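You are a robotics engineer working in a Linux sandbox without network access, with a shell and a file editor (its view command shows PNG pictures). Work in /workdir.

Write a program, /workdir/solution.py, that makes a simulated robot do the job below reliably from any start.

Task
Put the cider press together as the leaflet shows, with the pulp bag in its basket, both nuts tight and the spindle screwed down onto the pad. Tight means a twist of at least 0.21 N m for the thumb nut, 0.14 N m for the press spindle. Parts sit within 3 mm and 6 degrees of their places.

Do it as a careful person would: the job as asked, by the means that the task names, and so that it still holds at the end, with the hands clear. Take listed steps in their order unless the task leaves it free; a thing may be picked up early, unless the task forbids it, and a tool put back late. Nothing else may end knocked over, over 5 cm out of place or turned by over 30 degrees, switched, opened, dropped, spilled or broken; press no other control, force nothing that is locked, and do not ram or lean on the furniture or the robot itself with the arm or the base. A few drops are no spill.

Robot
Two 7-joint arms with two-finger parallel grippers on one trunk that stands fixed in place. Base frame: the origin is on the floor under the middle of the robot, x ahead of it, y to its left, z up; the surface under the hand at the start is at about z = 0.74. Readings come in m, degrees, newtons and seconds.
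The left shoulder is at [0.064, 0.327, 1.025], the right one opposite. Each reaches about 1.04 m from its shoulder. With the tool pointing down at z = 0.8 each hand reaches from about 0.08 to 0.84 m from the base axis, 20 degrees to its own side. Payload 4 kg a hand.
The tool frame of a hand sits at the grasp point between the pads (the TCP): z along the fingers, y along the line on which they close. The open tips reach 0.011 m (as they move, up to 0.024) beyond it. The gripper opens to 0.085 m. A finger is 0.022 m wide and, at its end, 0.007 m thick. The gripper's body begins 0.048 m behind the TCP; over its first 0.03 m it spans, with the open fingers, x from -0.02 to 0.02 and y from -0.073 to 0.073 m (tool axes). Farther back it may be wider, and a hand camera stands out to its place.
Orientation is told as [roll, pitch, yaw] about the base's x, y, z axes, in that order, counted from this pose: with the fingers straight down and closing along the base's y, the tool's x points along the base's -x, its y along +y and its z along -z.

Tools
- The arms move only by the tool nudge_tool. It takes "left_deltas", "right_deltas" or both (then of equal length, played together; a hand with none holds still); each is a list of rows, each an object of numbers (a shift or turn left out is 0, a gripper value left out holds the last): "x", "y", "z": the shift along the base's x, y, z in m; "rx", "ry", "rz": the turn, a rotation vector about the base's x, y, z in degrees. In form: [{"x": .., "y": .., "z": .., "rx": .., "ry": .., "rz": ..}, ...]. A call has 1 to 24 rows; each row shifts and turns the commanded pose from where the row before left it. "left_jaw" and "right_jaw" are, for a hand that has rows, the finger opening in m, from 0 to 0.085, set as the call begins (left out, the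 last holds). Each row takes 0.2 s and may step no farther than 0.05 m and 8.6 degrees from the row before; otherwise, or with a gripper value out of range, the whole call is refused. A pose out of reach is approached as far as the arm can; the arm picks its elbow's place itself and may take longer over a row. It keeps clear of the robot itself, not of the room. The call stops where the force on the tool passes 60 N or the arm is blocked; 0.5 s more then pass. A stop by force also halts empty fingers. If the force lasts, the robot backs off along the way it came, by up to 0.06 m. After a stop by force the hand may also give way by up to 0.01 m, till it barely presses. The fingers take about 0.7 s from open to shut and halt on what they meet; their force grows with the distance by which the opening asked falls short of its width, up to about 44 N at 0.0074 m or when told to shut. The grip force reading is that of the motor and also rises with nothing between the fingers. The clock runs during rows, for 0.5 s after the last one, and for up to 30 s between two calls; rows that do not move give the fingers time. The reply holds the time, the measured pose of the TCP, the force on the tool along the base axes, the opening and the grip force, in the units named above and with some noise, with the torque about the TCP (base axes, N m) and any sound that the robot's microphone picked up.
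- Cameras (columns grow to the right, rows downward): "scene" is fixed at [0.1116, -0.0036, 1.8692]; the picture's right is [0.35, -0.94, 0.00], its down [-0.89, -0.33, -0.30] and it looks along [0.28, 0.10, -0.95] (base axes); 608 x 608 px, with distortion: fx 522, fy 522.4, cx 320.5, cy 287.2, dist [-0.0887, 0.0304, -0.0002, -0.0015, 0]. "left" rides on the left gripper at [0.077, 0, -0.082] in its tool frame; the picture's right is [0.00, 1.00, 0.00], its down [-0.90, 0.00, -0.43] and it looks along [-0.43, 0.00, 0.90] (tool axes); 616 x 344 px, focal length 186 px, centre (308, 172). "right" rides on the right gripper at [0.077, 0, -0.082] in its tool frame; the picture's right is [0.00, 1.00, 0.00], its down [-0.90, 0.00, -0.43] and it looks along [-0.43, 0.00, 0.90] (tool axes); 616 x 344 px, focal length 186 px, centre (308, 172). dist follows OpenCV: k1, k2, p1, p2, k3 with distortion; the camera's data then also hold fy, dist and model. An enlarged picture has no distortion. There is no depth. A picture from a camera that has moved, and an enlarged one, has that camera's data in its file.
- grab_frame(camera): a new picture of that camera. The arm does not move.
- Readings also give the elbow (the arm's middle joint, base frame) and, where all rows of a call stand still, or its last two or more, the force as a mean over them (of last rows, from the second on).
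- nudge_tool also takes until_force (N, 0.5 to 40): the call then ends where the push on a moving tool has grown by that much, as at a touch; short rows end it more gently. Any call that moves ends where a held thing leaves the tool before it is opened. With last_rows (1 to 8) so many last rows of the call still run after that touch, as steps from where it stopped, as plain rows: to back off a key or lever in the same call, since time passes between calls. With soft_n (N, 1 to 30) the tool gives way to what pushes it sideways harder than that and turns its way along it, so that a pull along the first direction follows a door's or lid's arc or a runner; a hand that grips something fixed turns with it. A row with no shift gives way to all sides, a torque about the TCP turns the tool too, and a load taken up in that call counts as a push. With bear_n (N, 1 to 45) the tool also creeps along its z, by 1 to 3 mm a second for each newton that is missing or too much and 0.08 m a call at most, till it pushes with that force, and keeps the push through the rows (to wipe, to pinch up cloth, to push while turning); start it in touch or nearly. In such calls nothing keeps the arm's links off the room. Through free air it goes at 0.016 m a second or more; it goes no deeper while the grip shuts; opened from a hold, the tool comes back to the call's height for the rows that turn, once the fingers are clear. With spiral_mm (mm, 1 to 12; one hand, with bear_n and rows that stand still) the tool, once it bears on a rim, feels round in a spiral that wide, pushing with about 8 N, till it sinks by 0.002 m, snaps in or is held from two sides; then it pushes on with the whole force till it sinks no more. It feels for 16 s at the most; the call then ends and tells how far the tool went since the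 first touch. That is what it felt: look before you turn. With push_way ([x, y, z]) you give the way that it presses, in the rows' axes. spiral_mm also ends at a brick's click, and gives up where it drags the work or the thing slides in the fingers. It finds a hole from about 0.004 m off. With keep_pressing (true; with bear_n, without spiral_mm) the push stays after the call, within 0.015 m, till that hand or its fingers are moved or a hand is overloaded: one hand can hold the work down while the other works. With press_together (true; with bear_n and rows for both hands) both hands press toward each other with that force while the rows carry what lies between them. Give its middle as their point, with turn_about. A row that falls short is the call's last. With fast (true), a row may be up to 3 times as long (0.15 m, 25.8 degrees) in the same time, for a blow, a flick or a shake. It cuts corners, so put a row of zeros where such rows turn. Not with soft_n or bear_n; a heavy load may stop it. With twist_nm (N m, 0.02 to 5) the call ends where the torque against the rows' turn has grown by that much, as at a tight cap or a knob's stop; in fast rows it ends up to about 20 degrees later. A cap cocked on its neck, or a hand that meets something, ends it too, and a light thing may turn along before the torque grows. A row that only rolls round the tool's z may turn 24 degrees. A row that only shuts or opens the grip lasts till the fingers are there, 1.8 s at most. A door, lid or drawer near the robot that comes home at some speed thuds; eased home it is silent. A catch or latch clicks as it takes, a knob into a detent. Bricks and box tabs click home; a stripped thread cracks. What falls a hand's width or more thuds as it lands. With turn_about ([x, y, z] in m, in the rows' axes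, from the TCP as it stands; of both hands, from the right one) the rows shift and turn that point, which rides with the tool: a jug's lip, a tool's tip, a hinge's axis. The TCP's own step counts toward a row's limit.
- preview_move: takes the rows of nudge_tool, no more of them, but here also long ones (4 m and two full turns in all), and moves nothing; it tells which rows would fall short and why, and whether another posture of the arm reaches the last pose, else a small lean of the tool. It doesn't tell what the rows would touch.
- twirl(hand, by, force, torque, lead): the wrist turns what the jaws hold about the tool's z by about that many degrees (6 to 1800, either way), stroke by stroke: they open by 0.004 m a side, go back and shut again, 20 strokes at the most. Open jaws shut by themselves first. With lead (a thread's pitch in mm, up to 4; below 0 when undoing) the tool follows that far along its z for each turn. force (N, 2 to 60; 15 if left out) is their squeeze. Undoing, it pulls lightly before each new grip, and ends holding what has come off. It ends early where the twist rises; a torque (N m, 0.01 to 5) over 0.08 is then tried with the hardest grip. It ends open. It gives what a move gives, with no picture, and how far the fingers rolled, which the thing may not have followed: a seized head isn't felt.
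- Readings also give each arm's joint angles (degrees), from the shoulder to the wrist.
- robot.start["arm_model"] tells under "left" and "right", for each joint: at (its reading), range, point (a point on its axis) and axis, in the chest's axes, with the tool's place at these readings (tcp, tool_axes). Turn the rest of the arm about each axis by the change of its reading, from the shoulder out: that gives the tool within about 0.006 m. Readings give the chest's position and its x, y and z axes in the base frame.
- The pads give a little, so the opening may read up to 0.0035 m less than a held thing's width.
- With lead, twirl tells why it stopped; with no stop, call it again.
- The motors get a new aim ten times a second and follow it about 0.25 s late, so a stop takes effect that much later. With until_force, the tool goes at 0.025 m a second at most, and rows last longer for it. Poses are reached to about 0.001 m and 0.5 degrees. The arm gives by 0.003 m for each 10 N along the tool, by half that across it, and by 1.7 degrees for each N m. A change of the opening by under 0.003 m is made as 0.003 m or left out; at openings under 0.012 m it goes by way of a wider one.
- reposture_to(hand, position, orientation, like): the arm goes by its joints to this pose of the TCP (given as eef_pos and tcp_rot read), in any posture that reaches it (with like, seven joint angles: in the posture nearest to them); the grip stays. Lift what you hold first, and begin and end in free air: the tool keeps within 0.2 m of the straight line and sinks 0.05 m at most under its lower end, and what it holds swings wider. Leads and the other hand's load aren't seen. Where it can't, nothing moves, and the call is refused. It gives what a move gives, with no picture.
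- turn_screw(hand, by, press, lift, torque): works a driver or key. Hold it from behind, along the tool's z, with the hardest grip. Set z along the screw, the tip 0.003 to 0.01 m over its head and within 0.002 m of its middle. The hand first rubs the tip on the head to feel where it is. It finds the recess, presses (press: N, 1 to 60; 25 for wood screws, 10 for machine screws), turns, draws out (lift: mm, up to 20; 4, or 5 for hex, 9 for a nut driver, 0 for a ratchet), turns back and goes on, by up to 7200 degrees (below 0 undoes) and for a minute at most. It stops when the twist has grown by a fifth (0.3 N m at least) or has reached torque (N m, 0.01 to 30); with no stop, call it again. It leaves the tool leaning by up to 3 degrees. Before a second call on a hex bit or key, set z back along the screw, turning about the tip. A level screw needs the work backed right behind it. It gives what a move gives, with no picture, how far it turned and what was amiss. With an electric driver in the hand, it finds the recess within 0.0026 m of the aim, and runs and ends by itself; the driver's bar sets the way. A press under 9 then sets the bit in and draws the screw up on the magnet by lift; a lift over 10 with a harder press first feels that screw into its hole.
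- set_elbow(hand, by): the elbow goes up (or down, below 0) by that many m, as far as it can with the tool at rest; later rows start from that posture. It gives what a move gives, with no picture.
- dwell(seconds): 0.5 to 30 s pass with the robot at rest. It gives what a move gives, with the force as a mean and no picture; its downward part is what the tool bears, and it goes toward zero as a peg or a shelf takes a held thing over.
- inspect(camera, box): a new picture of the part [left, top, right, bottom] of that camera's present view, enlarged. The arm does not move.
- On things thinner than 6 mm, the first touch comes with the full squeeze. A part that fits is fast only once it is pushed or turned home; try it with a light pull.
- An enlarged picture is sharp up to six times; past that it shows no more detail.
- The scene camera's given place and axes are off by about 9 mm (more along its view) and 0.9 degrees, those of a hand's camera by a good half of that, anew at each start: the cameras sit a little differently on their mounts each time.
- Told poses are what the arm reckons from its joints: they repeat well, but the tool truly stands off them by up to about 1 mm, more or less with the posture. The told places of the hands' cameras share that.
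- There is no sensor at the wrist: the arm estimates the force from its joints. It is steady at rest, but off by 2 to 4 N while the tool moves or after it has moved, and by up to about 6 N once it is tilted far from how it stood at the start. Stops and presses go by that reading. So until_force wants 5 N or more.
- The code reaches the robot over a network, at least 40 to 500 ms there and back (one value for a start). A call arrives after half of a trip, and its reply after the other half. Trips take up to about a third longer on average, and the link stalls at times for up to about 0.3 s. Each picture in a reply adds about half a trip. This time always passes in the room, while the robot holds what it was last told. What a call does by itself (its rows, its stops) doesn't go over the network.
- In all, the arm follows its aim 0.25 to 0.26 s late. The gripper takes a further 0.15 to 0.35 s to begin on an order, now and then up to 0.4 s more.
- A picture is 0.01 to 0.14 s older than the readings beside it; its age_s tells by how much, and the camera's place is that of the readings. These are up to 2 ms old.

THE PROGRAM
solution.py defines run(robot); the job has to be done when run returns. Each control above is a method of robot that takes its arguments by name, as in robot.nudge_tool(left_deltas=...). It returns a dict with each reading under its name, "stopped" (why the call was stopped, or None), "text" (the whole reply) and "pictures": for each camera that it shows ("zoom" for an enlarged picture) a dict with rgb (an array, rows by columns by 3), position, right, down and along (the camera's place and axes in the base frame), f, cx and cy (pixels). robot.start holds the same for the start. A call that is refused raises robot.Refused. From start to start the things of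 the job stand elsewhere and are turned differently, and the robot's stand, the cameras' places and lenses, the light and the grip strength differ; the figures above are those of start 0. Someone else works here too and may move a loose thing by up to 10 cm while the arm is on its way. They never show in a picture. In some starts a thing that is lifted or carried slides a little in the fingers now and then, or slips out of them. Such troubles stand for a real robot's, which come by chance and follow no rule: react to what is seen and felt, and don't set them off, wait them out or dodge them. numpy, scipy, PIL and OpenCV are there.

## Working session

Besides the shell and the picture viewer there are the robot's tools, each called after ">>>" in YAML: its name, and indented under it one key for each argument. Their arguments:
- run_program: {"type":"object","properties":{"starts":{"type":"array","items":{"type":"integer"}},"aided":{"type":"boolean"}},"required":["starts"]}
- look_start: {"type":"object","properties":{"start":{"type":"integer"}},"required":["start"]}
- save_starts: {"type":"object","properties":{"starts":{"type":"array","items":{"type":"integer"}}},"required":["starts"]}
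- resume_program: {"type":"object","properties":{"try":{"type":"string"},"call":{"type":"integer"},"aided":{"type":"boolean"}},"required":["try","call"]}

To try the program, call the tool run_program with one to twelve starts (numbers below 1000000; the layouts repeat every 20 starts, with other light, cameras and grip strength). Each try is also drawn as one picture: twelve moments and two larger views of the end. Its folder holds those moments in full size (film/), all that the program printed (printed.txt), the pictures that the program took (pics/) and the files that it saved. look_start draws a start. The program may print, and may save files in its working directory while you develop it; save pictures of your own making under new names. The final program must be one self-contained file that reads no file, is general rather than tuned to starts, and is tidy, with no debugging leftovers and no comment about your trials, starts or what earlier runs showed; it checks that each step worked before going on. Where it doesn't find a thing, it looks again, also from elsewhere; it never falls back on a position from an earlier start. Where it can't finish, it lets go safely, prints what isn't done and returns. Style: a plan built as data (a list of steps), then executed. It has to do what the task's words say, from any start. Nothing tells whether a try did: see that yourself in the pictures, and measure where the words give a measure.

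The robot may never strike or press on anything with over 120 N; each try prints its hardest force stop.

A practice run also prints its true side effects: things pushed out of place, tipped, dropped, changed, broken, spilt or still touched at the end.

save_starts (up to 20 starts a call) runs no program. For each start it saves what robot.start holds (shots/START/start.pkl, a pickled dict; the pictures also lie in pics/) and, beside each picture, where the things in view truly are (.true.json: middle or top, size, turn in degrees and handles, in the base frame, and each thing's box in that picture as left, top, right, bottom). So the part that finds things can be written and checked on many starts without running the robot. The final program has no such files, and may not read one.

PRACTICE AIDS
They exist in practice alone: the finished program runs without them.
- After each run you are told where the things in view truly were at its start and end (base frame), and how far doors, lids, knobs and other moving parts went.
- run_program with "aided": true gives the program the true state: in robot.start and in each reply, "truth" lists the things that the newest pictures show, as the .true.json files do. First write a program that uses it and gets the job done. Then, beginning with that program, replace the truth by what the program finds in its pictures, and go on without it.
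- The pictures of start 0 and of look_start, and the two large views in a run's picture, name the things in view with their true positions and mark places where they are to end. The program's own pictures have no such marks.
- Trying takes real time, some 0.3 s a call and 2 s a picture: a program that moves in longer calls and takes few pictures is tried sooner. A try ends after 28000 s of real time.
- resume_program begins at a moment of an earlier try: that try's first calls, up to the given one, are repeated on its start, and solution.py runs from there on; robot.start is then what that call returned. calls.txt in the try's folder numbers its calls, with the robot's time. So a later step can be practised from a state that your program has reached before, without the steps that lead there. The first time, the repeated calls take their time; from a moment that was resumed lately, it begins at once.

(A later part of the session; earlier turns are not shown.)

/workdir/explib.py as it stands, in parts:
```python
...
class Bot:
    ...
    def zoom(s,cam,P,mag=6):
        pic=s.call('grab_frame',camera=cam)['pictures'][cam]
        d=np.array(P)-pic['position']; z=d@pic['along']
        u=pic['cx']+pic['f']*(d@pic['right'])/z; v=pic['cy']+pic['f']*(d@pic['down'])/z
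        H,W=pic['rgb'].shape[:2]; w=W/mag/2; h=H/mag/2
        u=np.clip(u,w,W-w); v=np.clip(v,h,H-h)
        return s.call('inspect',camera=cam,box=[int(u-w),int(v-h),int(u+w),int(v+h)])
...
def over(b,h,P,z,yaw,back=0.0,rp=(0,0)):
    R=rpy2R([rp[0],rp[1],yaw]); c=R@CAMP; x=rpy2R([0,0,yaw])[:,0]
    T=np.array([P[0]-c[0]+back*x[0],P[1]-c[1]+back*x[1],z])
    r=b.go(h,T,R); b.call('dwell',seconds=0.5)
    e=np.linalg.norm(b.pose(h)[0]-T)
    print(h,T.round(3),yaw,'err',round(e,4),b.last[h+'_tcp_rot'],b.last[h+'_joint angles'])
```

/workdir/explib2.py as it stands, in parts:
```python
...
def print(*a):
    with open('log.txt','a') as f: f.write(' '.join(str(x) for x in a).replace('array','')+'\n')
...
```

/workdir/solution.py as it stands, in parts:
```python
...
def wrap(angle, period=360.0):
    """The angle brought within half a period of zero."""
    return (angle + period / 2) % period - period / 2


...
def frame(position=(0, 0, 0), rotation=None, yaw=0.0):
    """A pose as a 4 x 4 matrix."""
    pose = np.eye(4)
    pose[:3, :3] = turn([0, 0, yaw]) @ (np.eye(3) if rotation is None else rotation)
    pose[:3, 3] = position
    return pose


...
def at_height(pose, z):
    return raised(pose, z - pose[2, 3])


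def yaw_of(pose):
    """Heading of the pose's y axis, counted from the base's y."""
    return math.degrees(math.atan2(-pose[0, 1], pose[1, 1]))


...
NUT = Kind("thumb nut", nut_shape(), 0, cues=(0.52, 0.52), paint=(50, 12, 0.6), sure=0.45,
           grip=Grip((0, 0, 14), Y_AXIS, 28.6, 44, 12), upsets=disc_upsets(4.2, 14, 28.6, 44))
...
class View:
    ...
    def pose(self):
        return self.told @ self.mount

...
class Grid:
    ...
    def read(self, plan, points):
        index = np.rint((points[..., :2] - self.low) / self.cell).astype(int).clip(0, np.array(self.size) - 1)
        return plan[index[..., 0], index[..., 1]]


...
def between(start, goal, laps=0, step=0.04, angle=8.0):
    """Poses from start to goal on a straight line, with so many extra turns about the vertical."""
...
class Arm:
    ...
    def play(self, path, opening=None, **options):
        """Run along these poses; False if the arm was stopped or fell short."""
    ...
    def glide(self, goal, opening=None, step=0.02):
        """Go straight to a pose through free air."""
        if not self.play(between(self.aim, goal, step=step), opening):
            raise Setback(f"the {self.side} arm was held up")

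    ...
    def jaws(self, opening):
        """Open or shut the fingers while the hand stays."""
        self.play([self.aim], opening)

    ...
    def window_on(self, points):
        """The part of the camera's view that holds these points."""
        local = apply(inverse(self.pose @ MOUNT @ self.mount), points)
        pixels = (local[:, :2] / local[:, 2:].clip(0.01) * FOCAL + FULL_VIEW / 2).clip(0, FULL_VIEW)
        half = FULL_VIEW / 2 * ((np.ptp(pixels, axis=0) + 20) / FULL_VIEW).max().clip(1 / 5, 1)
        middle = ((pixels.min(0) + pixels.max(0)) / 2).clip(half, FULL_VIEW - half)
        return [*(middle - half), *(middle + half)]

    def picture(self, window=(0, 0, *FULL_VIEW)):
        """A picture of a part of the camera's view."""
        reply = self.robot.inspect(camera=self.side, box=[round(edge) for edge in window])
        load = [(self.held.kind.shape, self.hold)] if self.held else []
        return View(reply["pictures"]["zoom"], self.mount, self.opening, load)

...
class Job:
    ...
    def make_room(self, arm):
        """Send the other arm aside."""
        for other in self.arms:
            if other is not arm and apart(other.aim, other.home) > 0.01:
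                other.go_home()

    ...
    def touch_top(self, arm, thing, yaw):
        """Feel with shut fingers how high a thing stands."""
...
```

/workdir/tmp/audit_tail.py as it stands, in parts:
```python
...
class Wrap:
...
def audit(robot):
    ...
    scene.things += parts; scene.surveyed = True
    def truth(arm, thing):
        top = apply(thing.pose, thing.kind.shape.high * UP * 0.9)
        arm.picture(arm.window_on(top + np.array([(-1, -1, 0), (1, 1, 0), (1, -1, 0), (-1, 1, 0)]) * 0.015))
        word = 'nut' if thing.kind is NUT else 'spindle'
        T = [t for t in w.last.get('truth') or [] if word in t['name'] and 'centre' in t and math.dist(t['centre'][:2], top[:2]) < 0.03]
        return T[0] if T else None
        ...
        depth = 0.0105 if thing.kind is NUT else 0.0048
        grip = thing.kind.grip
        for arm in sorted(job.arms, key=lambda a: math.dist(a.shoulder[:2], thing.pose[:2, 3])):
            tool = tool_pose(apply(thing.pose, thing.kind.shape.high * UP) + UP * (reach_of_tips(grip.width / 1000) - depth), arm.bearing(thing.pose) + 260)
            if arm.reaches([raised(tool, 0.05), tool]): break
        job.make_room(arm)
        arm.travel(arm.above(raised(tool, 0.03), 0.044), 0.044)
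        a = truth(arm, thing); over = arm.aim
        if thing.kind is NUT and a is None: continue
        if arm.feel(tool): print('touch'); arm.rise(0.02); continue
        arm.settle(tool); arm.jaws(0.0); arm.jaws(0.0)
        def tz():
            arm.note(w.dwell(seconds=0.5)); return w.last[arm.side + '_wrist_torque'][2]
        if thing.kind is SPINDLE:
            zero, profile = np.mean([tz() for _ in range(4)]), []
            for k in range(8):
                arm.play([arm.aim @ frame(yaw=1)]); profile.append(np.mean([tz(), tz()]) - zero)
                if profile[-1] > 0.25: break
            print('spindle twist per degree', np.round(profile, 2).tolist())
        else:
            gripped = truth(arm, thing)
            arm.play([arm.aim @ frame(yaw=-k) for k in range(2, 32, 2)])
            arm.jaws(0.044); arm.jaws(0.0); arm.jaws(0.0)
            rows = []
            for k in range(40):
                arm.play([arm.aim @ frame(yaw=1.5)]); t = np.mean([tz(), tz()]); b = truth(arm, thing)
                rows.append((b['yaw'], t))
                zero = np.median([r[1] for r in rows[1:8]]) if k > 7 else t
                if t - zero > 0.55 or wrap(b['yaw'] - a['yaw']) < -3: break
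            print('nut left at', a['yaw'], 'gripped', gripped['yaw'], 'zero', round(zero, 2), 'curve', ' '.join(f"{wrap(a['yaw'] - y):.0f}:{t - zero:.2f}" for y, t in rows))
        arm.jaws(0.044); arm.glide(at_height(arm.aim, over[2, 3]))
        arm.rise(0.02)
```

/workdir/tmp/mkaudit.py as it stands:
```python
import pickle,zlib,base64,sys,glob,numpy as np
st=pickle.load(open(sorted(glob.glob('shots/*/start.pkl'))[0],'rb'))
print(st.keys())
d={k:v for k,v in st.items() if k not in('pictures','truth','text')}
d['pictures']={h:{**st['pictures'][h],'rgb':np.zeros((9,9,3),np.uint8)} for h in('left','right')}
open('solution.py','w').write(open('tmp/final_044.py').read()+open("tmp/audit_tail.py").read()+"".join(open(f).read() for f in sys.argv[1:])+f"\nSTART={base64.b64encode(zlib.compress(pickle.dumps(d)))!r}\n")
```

>>> resume_program:
  try: "044_start137"
  call: 577
  aided: true

```text
start 137: the program ran to its end; ended at 1370 s after 7 calls; force stops 0; side effects: cp nut is still touched; picture: runs/048_start137/film.png
truly, at the start (base frame, m): press base middle [0.552, -0.007, 0.831], turned -96.0 degrees; pocket ring middle [0.415, 0.287, 0.752], turned -71.0 degrees; stave middle [0.547, 0.404, 0.792], turned -88.0 degrees; stave middle [0.55, 0.338, 0.792], turned -88.0 degrees; stave middle [0.552, 0.272, 0.792], turned -88.0 degrees; stave middle [0.554, 0.206, 0.792], turned -88.0 degrees; stave middle [0.592, 0.406, 0.792], turned -88.0 degrees; stave middle [0.595, 0.34, 0.792], turned -88.0 degrees; stave middle [0.597, 0.274, 0.792], turned -88.0 degrees; stave middle [0.599, 0.208, 0.792], turned -88.0 degrees; top hoop middle [0.413, -0.253, 0.75], turned -1.0 degrees; pulp bag middle [0.355, 0.447, 0.784], turned 102.0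 degrees; pressing plate middle [0.387, -0.421, 0.755], turned 146.0 degrees; pressure pad middle [0.54, -0.488, 0.748], turned -5.0 degrees; cross beam middle [0.619, -0.322, 0.748], turned -88.0 degrees; thumb nut middle [0.764, -0.34, 0.747], turned -152.0 degrees
truly, at the end (base frame, m): press base middle [0.552, -0.007, 0.831], turned -96.0 degrees; pocket ring middle [0.564, -0.009, 0.788], turned -50.0 degrees; stave middle [0.615, 0.007, 0.826], turned -73.0 degrees; stave middle [0.517, 0.016, 0.826], turned -118.0 degrees; stave middle [0.611, -0.034, 0.826], turned -118.0 degrees; stave middle [0.579, -0.06, 0.826], turned 17.0 degrees; stave middle [0.512, -0.025, 0.826], turned -73.0 degrees; stave middle [0.589, 0.038, 0.826], turned 152.0 degrees; top hoop middle [0.564, -0.011, 0.864], turned -5.0 degrees; pulp bag middle [0.563, -0.008, 0.826], turned 36.0 degrees; pressing plate middle [0.564, -0.008, 0.863], turned -171.0 degrees; pressure pad middle [0.564, -0.008, 0.88], turned 50.0 degrees; cross beam middle [0.564, -0.008, 0.904], turned -96.0 degrees; thumb nut middle [0.552, -0.126, 0.92], turned -79.0 degrees; thumb nut middle [0.576, 0.109, 0.919], turned 154.0 degrees; press spindle middle [0.778, 0.391, 0.75], turned 91.0 degrees
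Traceback (most recent call last):
  File "solution.py", line 2126, in run
    try: audit(robot)
         ~~~~~^^^^^^^
  File "solution.py", line 2205, in audit
    arm.play([arm.aim @ frame(yaw=2)]); t = tz(); arm.note(w.dwell(seconds=0.5)); rows.append((wrap(LEFT - yaw()), t, tz()))
                                                                                                                      ~~^^
  File "solution.py", line 2194, in tz
    def tz(): return w.last[arm.side + '_wrist_torque'][2]
                     ~~~~~~^^^^^^^^^^^^^^^^^^^^^^^^^^^^
KeyError: 'right_wrist_torque'
```

```bash
cd /workdir && sed -i "s/def tz(): return w.last\[arm.side + '_wrist_torque'\]\[2\]/def tz(): return arm.reply[arm.side + '_wrist_torque'][2]/" tmp/audit3_tail.py && ./py tmp/mkaudit.py tmp/audit3_tail.py >/dev/null && grep -n "def tz" solution.py
```

```text
2161:        def tz():
2194:    def tz(): return arm.reply[arm.side + '_wrist_torque'][2]
```

>>> resume_program:
  try: "044_start137"
  call: 577
  aided: true

```text
start 137: the program ran to its end; ended at 1582 s after 198 calls; force stops 0; side effects: none; picture: runs/049_start137/film.png
truly, at the start (base frame, m): press base middle [0.552, -0.007, 0.831], turned -96.0 degrees; pocket ring middle [0.415, 0.287, 0.752], turned -71.0 degrees; stave middle [0.547, 0.404, 0.792], turned -88.0 degrees; stave middle [0.55, 0.338, 0.792], turned -88.0 degrees; stave middle [0.552, 0.272, 0.792], turned -88.0 degrees; stave middle [0.554, 0.206, 0.792], turned -88.0 degrees; stave middle [0.592, 0.406, 0.792], turned -88.0 degrees; stave middle [0.595, 0.34, 0.792], turned -88.0 degrees; stave middle [0.597, 0.274, 0.792], turned -88.0 degrees; stave middle [0.599, 0.208, 0.792], turned -88.0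 degrees; top hoop middle [0.413, -0.253, 0.75], turned -1.0 degrees; pulp bag middle [0.355, 0.447, 0.784], turned 102.0 degrees; pressing plate middle [0.387, -0.421, 0.755], turned 146.0 degrees; pressure pad middle [0.54, -0.488, 0.748], turned -5.0 degrees; cross beam middle [0.619, -0.322, 0.748], turned -88.0 degrees; thumb nut middle [0.764, -0.34, 0.747], turned -152.0 degrees
truly, at the end (base frame, m): press base middle [0.552, -0.007, 0.831], turned -96.0 degrees; pocket ring middle [0.564, -0.009, 0.788], turned -51.0 degrees; stave middle [0.615, 0.007, 0.826], turned -73.0 degrees; stave middle [0.517, 0.016, 0.826], turned -118.0 degrees; stave middle [0.611, -0.034, 0.826], turned -118.0 degrees; stave middle [0.579, -0.06, 0.826], turned 17.0 degrees; stave middle [0.512, -0.025, 0.826], turned -73.0 degrees; top hoop middle [0.564, -0.011, 0.864], turned -6.0 degrees; pressing plate middle [0.564, -0.008, 0.863], turned -171.0 degrees; cross beam middle [0.564, -0.008, 0.904], turned -96.0 degrees; thumb nut middle [0.552, -0.126, 0.919], turned -110.0 degrees; press spindle middle [0.778, 0.391, 0.75], turned 91.0 degrees; leaflet middle [0.848, -0.058, 0.873], turned -96.0 degrees; stave block middle [0.594, 0.307, 0.754], turned -88.0 degrees
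lap 0 z 0.9411 -28:-0.16/-0.16 -26:-0.23/-0.24 -24:-0.26/-0.25 -23:-0.16/-0.17 -21:-0.14/-0.15 -19:-0.22/-0.24 -17:-0.13/-0.14 -14:-0.14/-0.16 -12:-0.07/-0.08 -10:-0.06/-0.08 -9:-0.01/-0.02 -6:-0.14/-0.14 -5:-0.09/-0.10 -2:0.01/0.01 0:-0.04/-0.03 1:-0.06/-0.07 3:-0.07/-0.07 6:0.05/0.04 8:-0.03/-0.04 9:0.03/0.02 11:-0.13/-0.12 13:-0.02/-0.02 16:0.00/-0.01 18:-0.04/-0.09 19:-0.16/-0.16 22:-0.07/-0.07 24:-0.11/-0.12 25:0.03/0.04 27:-0.03/-0.03 29:0.09/0.09
lap 2 z 0.9411 -28:0.01/0.01 -26:-0.06/-0.06 -24:-0.10/-0.02 -22:-0.06/-0.17 -21:0.08/-0.06 -18:0.15/0.15 -17:-0.02/-0.29 -15:0.08/-0.07 -13:0.13/-0.12 -11:0.17/0.12 -10:0.25/0.13 -8:0.32/0.16 -6:0.35/0.14 -4:0.42/0.17 -3:0.45/0.29 -2:0.59/0.36 -1:0.53/0.34 0:0.47/0.29 1:0.34/0.16 1:0.37/0.15 2:0.26/0.19 2:0.30/0.17 2:0.39/0.27 2:0.37/0.24 3:0.26/0.15 3:0.17/0.03 3:0.05/-0.10 3:0.12/0.02 3:0.13/-0.04 3:0.10/-0.03
```

```bash
cd /workdir
./py - <<'E'
s=open('tmp/audit_tail.py').read()
a=s.index("            gripped = truth(arm, thing)"); b=s.index("        arm.jaws(0.044); arm.glide(at_height(arm.aim, over[2, 3]))")
s=s[:a]+'''            arm.play([arm.aim @ frame(yaw=k) for k in np.linspace(0, 60, 25)[1:]])
'''+s[b:]
s=s.replace("        if thing.kind is NUT and a is None: continue\n","")
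s=s.replace('''        arm.jaws(0.044); arm.glide(at_height(arm.aim, over[2, 3]))
''','''        arm.jaws(0.044); arm.glide(at_height(arm.aim, over[2, 3])); arm.play(between(arm.aim, over)); b = truth(arm, thing)
        print(thing.kind.name, a and (a['centre'], 'tilt', a.get('tilt'), 'off', round(1e3 * math.dist(a['centre'][:2], thing.pose[:2, 3]), 1)), 'turned further by', a and b and wrap(a['yaw'] - b['yaw']))
''')
s=s.replace('''    def truth(arm, thing):
''','''    def truth(arm, thing):
        return next(filter(None, (truth1(arm, thing, d) for d in ((0, 0), (40, 0), (-40, 0), (0, 25), (0, -25)))), None)
    def truth1(arm, thing, d):
''')
s=s.replace("arm.picture(arm.window_on(top + np.array([(-1, -1, 0), (1, 1, 0), (1, -1, 0), (-1, 1, 0)]) * 0.015))",
 "arm.picture(np.clip(np.array(arm.window_on(top + np.array([(-1, -1, 0), (1, 1, 0), (1, -1, 0), (-1, 1, 0)]) * 0.015)) + np.r_[d, d], 0, [616, 344] * 2))")
open('tmp/audit_tail.py','w').write(s)
E
./py tmp/mkaudit.py >/dev/null; sed -n '/^def audit/,/^START/p' solution.py | cut -c1-200 | head -70; ./py -c "compile(open('solution.py').read(),'s','exec')"
```

```text
def audit(robot):
    start = pickle.loads(zlib.decompress(base64.b64decode(START)))
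    w = Wrap(robot, start); job = Job(w); scene = job.scene
    r = robot.dwell(seconds=0.5)
    for a in job.arms:
        a.note(r); a.aim = a.pose; a.offset = a.offset * 0; a.note(r); a.aim = a.pose
    views, truths = [], []
    for a in job.arms:
        views += job.scan(a, 0.48, 90); truths += w.last.get('truth') or []
    scene.add(LEAFLET, views)
    t = [t for t in truths if t['name'] == 'cross beam'][-1]
    beam = frame([*t['centre'][:2], TABLE + 0.156], yaw=t['yaw'])
    scene.things += [Thing(BASE, raised(beam, -0.156)), Thing(BEAM, beam)]
    parts = [Thing(NUT, beam @ frame([s * POST / 1000, 0, 0.016])) for s in (1, -1)] + [Thing(SPINDLE, beam @ frame([0, 0, -0.0078]))]
    scene.things += parts; scene.surveyed = True
    def truth(arm, thing):
        return next(filter(None, (truth1(arm, thing, d) for d in ((0, 0), (40, 0), (-40, 0), (0, 25), (0, -25)))), None)
    def truth1(arm, thing, d):
        top = apply(thing.pose, thing.kind.shape.high * UP * 0.9)
        arm.picture(np.clip(np.array(arm.window_on(top + np.array([(-1, -1, 0), (1, 1, 0), (1, -1, 0), (-1, 1, 0)]) * 0.015)) + np.r_[d, d], 0, [616, 344] * 2))
        word = 'nut' if thing.kind is NUT else 'spindle'
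        T = [t for t in w.last.get('truth') or [] if word in t['name'] and 'centre' in t and math.dist(t['centre'][:2], top[:2]) < 0.03]
        return T[0] if T else None
    for thing in parts:
        depth = 0.0105 if thing.kind is NUT else 0.0048
        grip = thing.kind.grip
        for arm in sorted(job.arms, key=lambda a: math.dist(a.shoulder[:2], thing.pose[:2, 3])):
            tool = tool_pose(apply(thing.pose, thing.kind.shape.high * UP) + UP * (reach_of_tips(grip.width / 1000) - depth), arm.bearing(thing.pose) + 260)
            if arm.reaches([raised(tool, 0.05), tool]): break
        job.make_room(arm)
        arm.travel(arm.above(raised(tool, 0.03), 0.044), 0.044)
        a = truth(arm, thing); over = arm.aim
        if arm.feel(tool): print('touch'); arm.rise(0.02); continue
        arm.settle(tool); arm.jaws(0.0); arm.jaws(0.0)
        def tz():
            arm.note(w.dwell(seconds=0.5)); return w.last[arm.side + '_wrist_torque'][2]
        if thing.kind is SPINDLE:
            zero, profile = np.mean([tz() for _ in range(4)]), []
            for k in range(8):
                arm.play([arm.aim @ frame(yaw=1)]); profile.append(np.mean([tz(), tz()]) - zero)
                if profile[-1] > 0.25: break
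            print('spindle twist per degree', np.round(profile, 2).tolist())
        else:
            arm.play([arm.aim @ frame(yaw=k) for k in np.linspace(0, 60, 25)[1:]])
        arm.jaws(0.044); arm.glide(at_height(arm.aim, over[2, 3])); arm.play(between(arm.aim, over)); b = truth(arm, thing)
        print(thing.kind.name, a and (a['centre'], 'tilt', a.get('tilt'), 'off', round(1e3 * math.dist(a['centre'][:2], thing.pose[:2, 3]), 1)), 'turned further by', a and b and wrap(a['yaw'] - b['yaw
        arm.rise(0.02)

START=b'eJzlV3lMFFcY51YU64XWIF6tsUgVb7FafVtXeQqKtwkEXJfdYWcVdtbZWTnEhhpRaYaicdTWo5riUWyrVoMctQ6lcgWsFwoWGkREVMQuGLC2avtm3syyLqD4XxMfhLx93/e97/r9vrckuuwq6O0gro2cD9vNxFBGI6Hlglk3Rh9NqEwcdJAW6xFFRDIqgohU
```

>>> resume_program:
  try: "044_start140"
  call: 671
  aided: true

```text
start 140: the program ran to its end; ended at 1494 s after 79 calls; force stops 0; side effects: none; picture: runs/050_start140/film.png
truly, at the start (base frame, m): press base middle [0.413, 0.1, 0.831], turned -90.0 degrees; pocket ring middle [0.286, 0.373, 0.752], turned -76.0 degrees; stave middle [0.481, 0.507, 0.792], turned -104.0 degrees; stave middle [0.465, 0.444, 0.792], turned -104.0 degrees; stave middle [0.449, 0.38, 0.792], turned -104.0 degrees; stave middle [0.432, 0.316, 0.792], turned -104.0 degrees; stave middle [0.525, 0.496, 0.792], turned -104.0 degrees; stave middle [0.509, 0.432, 0.792], turned -104.0 degrees; stave middle [0.492, 0.368, 0.792], turned -104.0 degrees; stave middle [0.476, 0.305, 0.792], turned -104.0 degrees; top hoop middle [0.364, -0.138, 0.75], turned -96.0 degrees; pulp bag middle [0.273, 0.518, 0.784], turned 0.0 degrees; pressing plate middle [0.43, -0.383, 0.755], turned 52.0 degrees; pressure pad middle [0.256, 0.187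, 0.748], turned -144.0 degrees; cross beam middle [0.571, -0.203, 0.748], turned -84.0 degrees; thumb nut middle [0.297, -0.275, 0.747], turned -77.0 degrees
truly, at the end (base frame, m): press base middle [0.413, 0.1, 0.831], turned -90.0 degrees; pocket ring middle [0.425, 0.099, 0.788], turned -90.0 degrees; stave middle [0.475, 0.078, 0.826], turned 68.0 degrees; stave middle [0.375, 0.079, 0.826], turned 112.0 degrees; stave middle [0.405, 0.149, 0.826], turned 23.0 degrees; stave middle [0.445, 0.15, 0.826], turned 157.0 degrees; stave middle [0.446, 0.05, 0.826], turned -158.0 degrees; stave middle [0.405, 0.05, 0.826], turned 157.0 degrees; stave middle [0.375, 0.12, 0.826], turned -113.0 degrees; stave middle [0.475, 0.12, 0.826], turned 112.0 degrees; top hoop middle [0.425, 0.099, 0.864], turned -90.0 degrees; pulp bag middle [0.425, 0.102, 0.826], turned -74.0 degrees; pressing plate middle [0.425, 0.101, 0.863], turned 112.0 degrees; pressure pad middle [0.426, 0.101, 0.88], turned -144.0 degrees; cross beam middle [0.426, 0.101, 0.904], turned -90.0 degrees; thumb nut middle [0.425, -0.018, 0.919], turned 48.0 degrees
thumb nut ([0.425, -0.018, 0.919], 'tilt', 0, 'off', 1.2) turned further by 5.0
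thumb nut None turned further by None
spindle twist per degree [0.25, 0.29]
spindle None turned further by None
```

```bash
cd /workdir && ls runs/050_start140/pics | grep zoom.png | tr '\n' ' '; ./py - <<'E'
import glob,cv2,numpy as np
f=sorted(glob.glob('runs/050_start140/pics/*zoom.png'))[6:]
pick=[f[0],f[1],f[2],f[7],f[12],f[17]]
ims=[cv2.resize(cv2.imread(p),(616,344)) for p in pick]
cv2.imwrite('tmp/o.png',np.vstack([np.hstack(ims[k:k+2]) for k in range(0,6,2)]))
E
```

```text
727_zoom.png 729_zoom.png 731_zoom.png 734_zoom.png 736_zoom.png 739_zoom.png 741_zoom.png 749_zoom.png 754_zoom.png 755_zoom.png 756_zoom.png 757_zoom.png 758_zoom.png 768_zoom.png 769_zoom.png 770_zoom.png 771_zoom.png 772_zoom.png 775_zoom.png 776_zoom.png 777_zoom.png 778_zoom.png 779_zoom.png 799_zoom.png 800_zoom.png 801_zoom.png 802_zoom.png 803_zoom.png 
```

View /workdir/tmp/o.png

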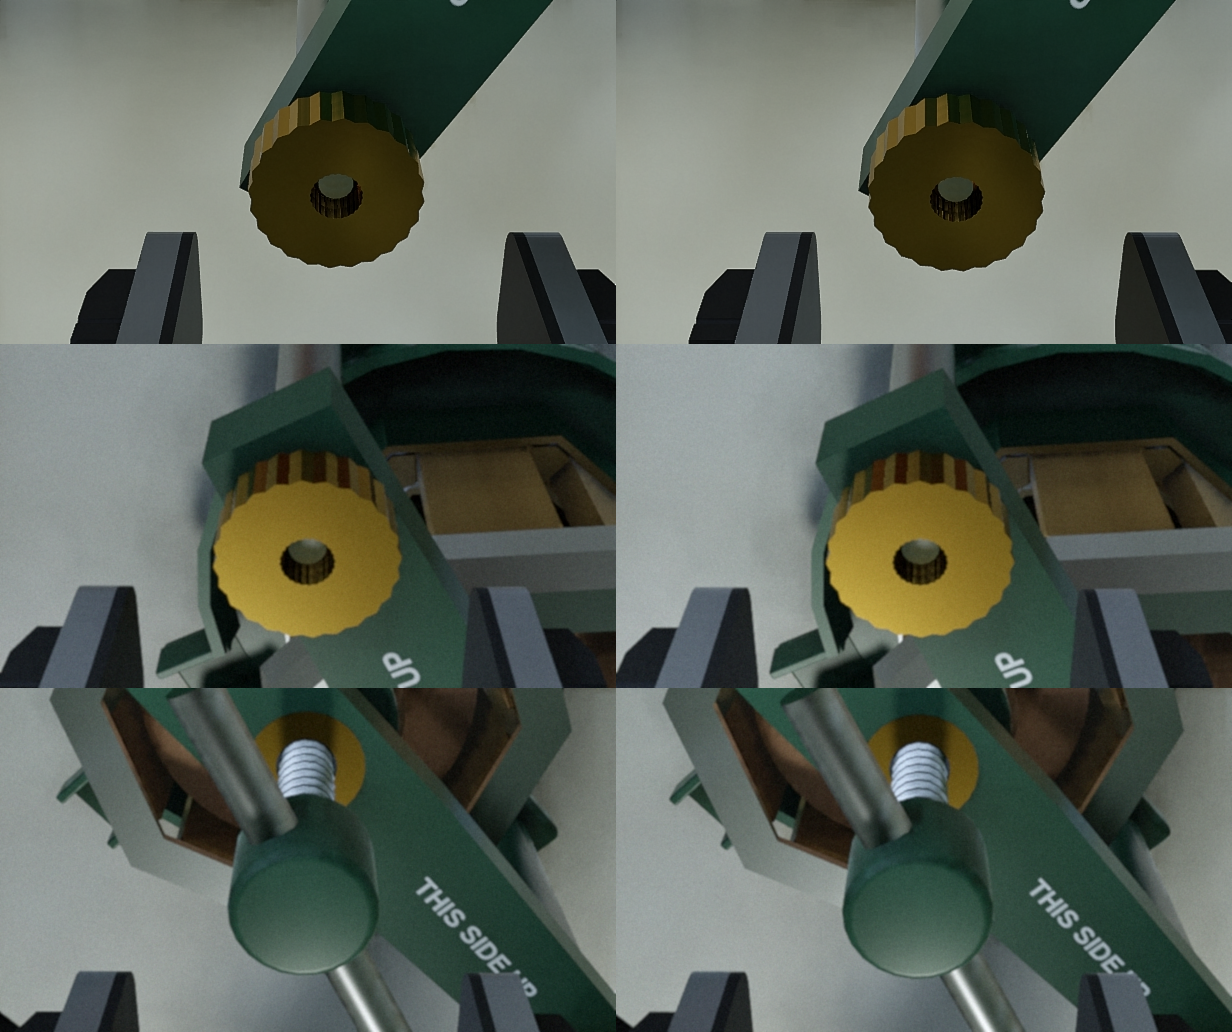

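```bash
cd /workdir && ./py - <<'E'
s=open('tmp/audit_tail.py').read()
s=s.replace('''            arm.play([arm.aim @ frame(yaw=k) for k in np.linspace(0, 60, 25)[1:]])
''','''            widths = [arm.opening]
            for _ in range(8):
                arm.play([arm.aim @ frame(yaw=k) for k in (2.5, 5, 7.5)]); widths.append(arm.opening)
            print('grip widths', ' '.join(f'{1e3 * v:.1f}' for v in widths))
''')
s=s.replace("for d in ((0, 0), (40, 0), (-40, 0), (0, 25), (0, -25))","for d in ((0, 0),)")
s=s.replace('''        job.make_room(arm)
''','''        job.make_room(arm)
        before = thing.pose; job.touch_top(arm, thing, yaw_of(tool)); height = 1e3 * (thing.pose[2, 3] - before[2, 3]); thing.pose = before
''')
s=s.replace("print(thing.kind.name, a and","print(thing.kind.name, f'felt {height:.1f} mm over seat', a and")
open('tmp/audit_tail.py','w').write(s)
E
./py tmp/mkaudit.py >/dev/null; ./py -c "compile(open('solution.py').read(),'s','exec')"
```

```text
(no output)
```

>>> resume_program:
  try: "044_start142"
  call: 749
  aided: true

```text
start 142: the program ran to its end; ended at 2012 s after 104 calls; force stops 0; side effects: none; picture: runs/051_start142/film.png
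truly, at the start (base frame, m): press base middle [0.468, -0.018, 0.831], turned -10.0 degrees; pocket ring middle [0.372, 0.243, 0.752], turned -95.0 degrees; stave middle [0.579, 0.439, 0.792], turned -110.0 degrees; stave middle [0.557, 0.377, 0.792], turned -110.0 degrees; stave middle [0.534, 0.315, 0.792], turned -110.0 degrees; stave middle [0.512, 0.253, 0.792], turned -110.0 degrees; stave middle [0.621, 0.424, 0.792], turned -110.0 degrees; stave middle [0.599, 0.362, 0.792], turned -110.0 degrees; stave middle [0.577, 0.3, 0.792], turned -110.0 degrees; stave middle [0.554, 0.237, 0.792], turned -110.0 degrees; top hoop middle [0.412, -0.245, 0.75], turned -93.0 degrees; pulp bag middle [0.396, 0.433, 0.784], turned -26.0 degrees; pressing plate middle [0.363, -0.474, 0.755], turned -65.0 degrees; pressure pad middle [0.678, -0.006, 0.748], turned -82.0 degrees; cross beam middle [0.554, -0.415, 0.748], turned 101.0 degrees; thumb nut middle [0.773, -0.321, 0.747], turned 170.0 degrees
truly, at the end (base frame, m): press base middle [0.468, -0.018, 0.831], turned -10.0 degrees; pocket ring middle [0.47, -0.007, 0.788], turned -145.0 degrees; stave middle [0.481, -0.06, 0.826], turned 13.0 degrees; stave middle [0.417, -0.02, 0.826], turned -77.0 degrees; stave middle [0.457, 0.045, 0.826], turned 13.0 degrees; stave middle [0.499, 0.038, 0.826], turned -32.0 degrees; stave middle [0.515, -0.036, 0.826], turned -122.0 degrees; stave middle [0.441, -0.054, 0.826], turned -32.0 degrees; stave middle [0.424, 0.021, 0.826], turned -122.0 degrees; stave middle [0.522, 0.004, 0.826], turned -77.0 degrees; top hoop middle [0.47, -0.008, 0.864], turned -54.0 degrees; pulp bag middle [0.47, -0.007, 0.826], turned -80.0 degrees; pressing plate middle [0.47, -0.007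, 0.863], turned 1.0 degrees; pressure pad middle [0.47, -0.007, 0.88], turned -62.0 degrees; cross beam middle [0.47, -0.007, 0.904], turned -9.0 degrees; thumb nut middle [0.586, -0.026, 0.919], turned -94.0 degrees
grip widths 26.8 27.6 28.3 28.9 28.9 28.1 27.3 27.6 28.3
thumb nut felt -0.3 mm over seat ([0.586, -0.026, 0.919], 'tilt', 0, 'off', 1.0) turned further by 0.0
grip widths 27.6 28.3 28.9 28.9 28.1 26.8 27.6 28.3 28.9
thumb nut felt -0.2 mm over seat None turned further by None
spindle twist per degree [0.21, 0.19, 0.11, 0.13, 0.12, 0.17, 0.16, 0.22]
spindle felt -0.3 mm over seat None turned further by None
```

```bash
cd /workdir && ./py - <<'E'
import glob,cv2,numpy as np
f=sorted(glob.glob('runs/051_start142/pics/*zoom.png'))[-6:]
ims=[cv2.resize(cv2.imread(p),(616,344)) for p in f]
cv2.imwrite('tmp/o.png',np.vstack([np.hstack(ims[k:k+2]) for k in range(0,6,2)]))
E
cp tmp/final_044.py solution.py; md5sum solution.py; uptime
```

```text
87cecd1984922fabb2ba1d49aecf9afc  solution.py
 11:07:16 up  4:21,  0 users,  load average: 0.00, 0.01, 0.00
```

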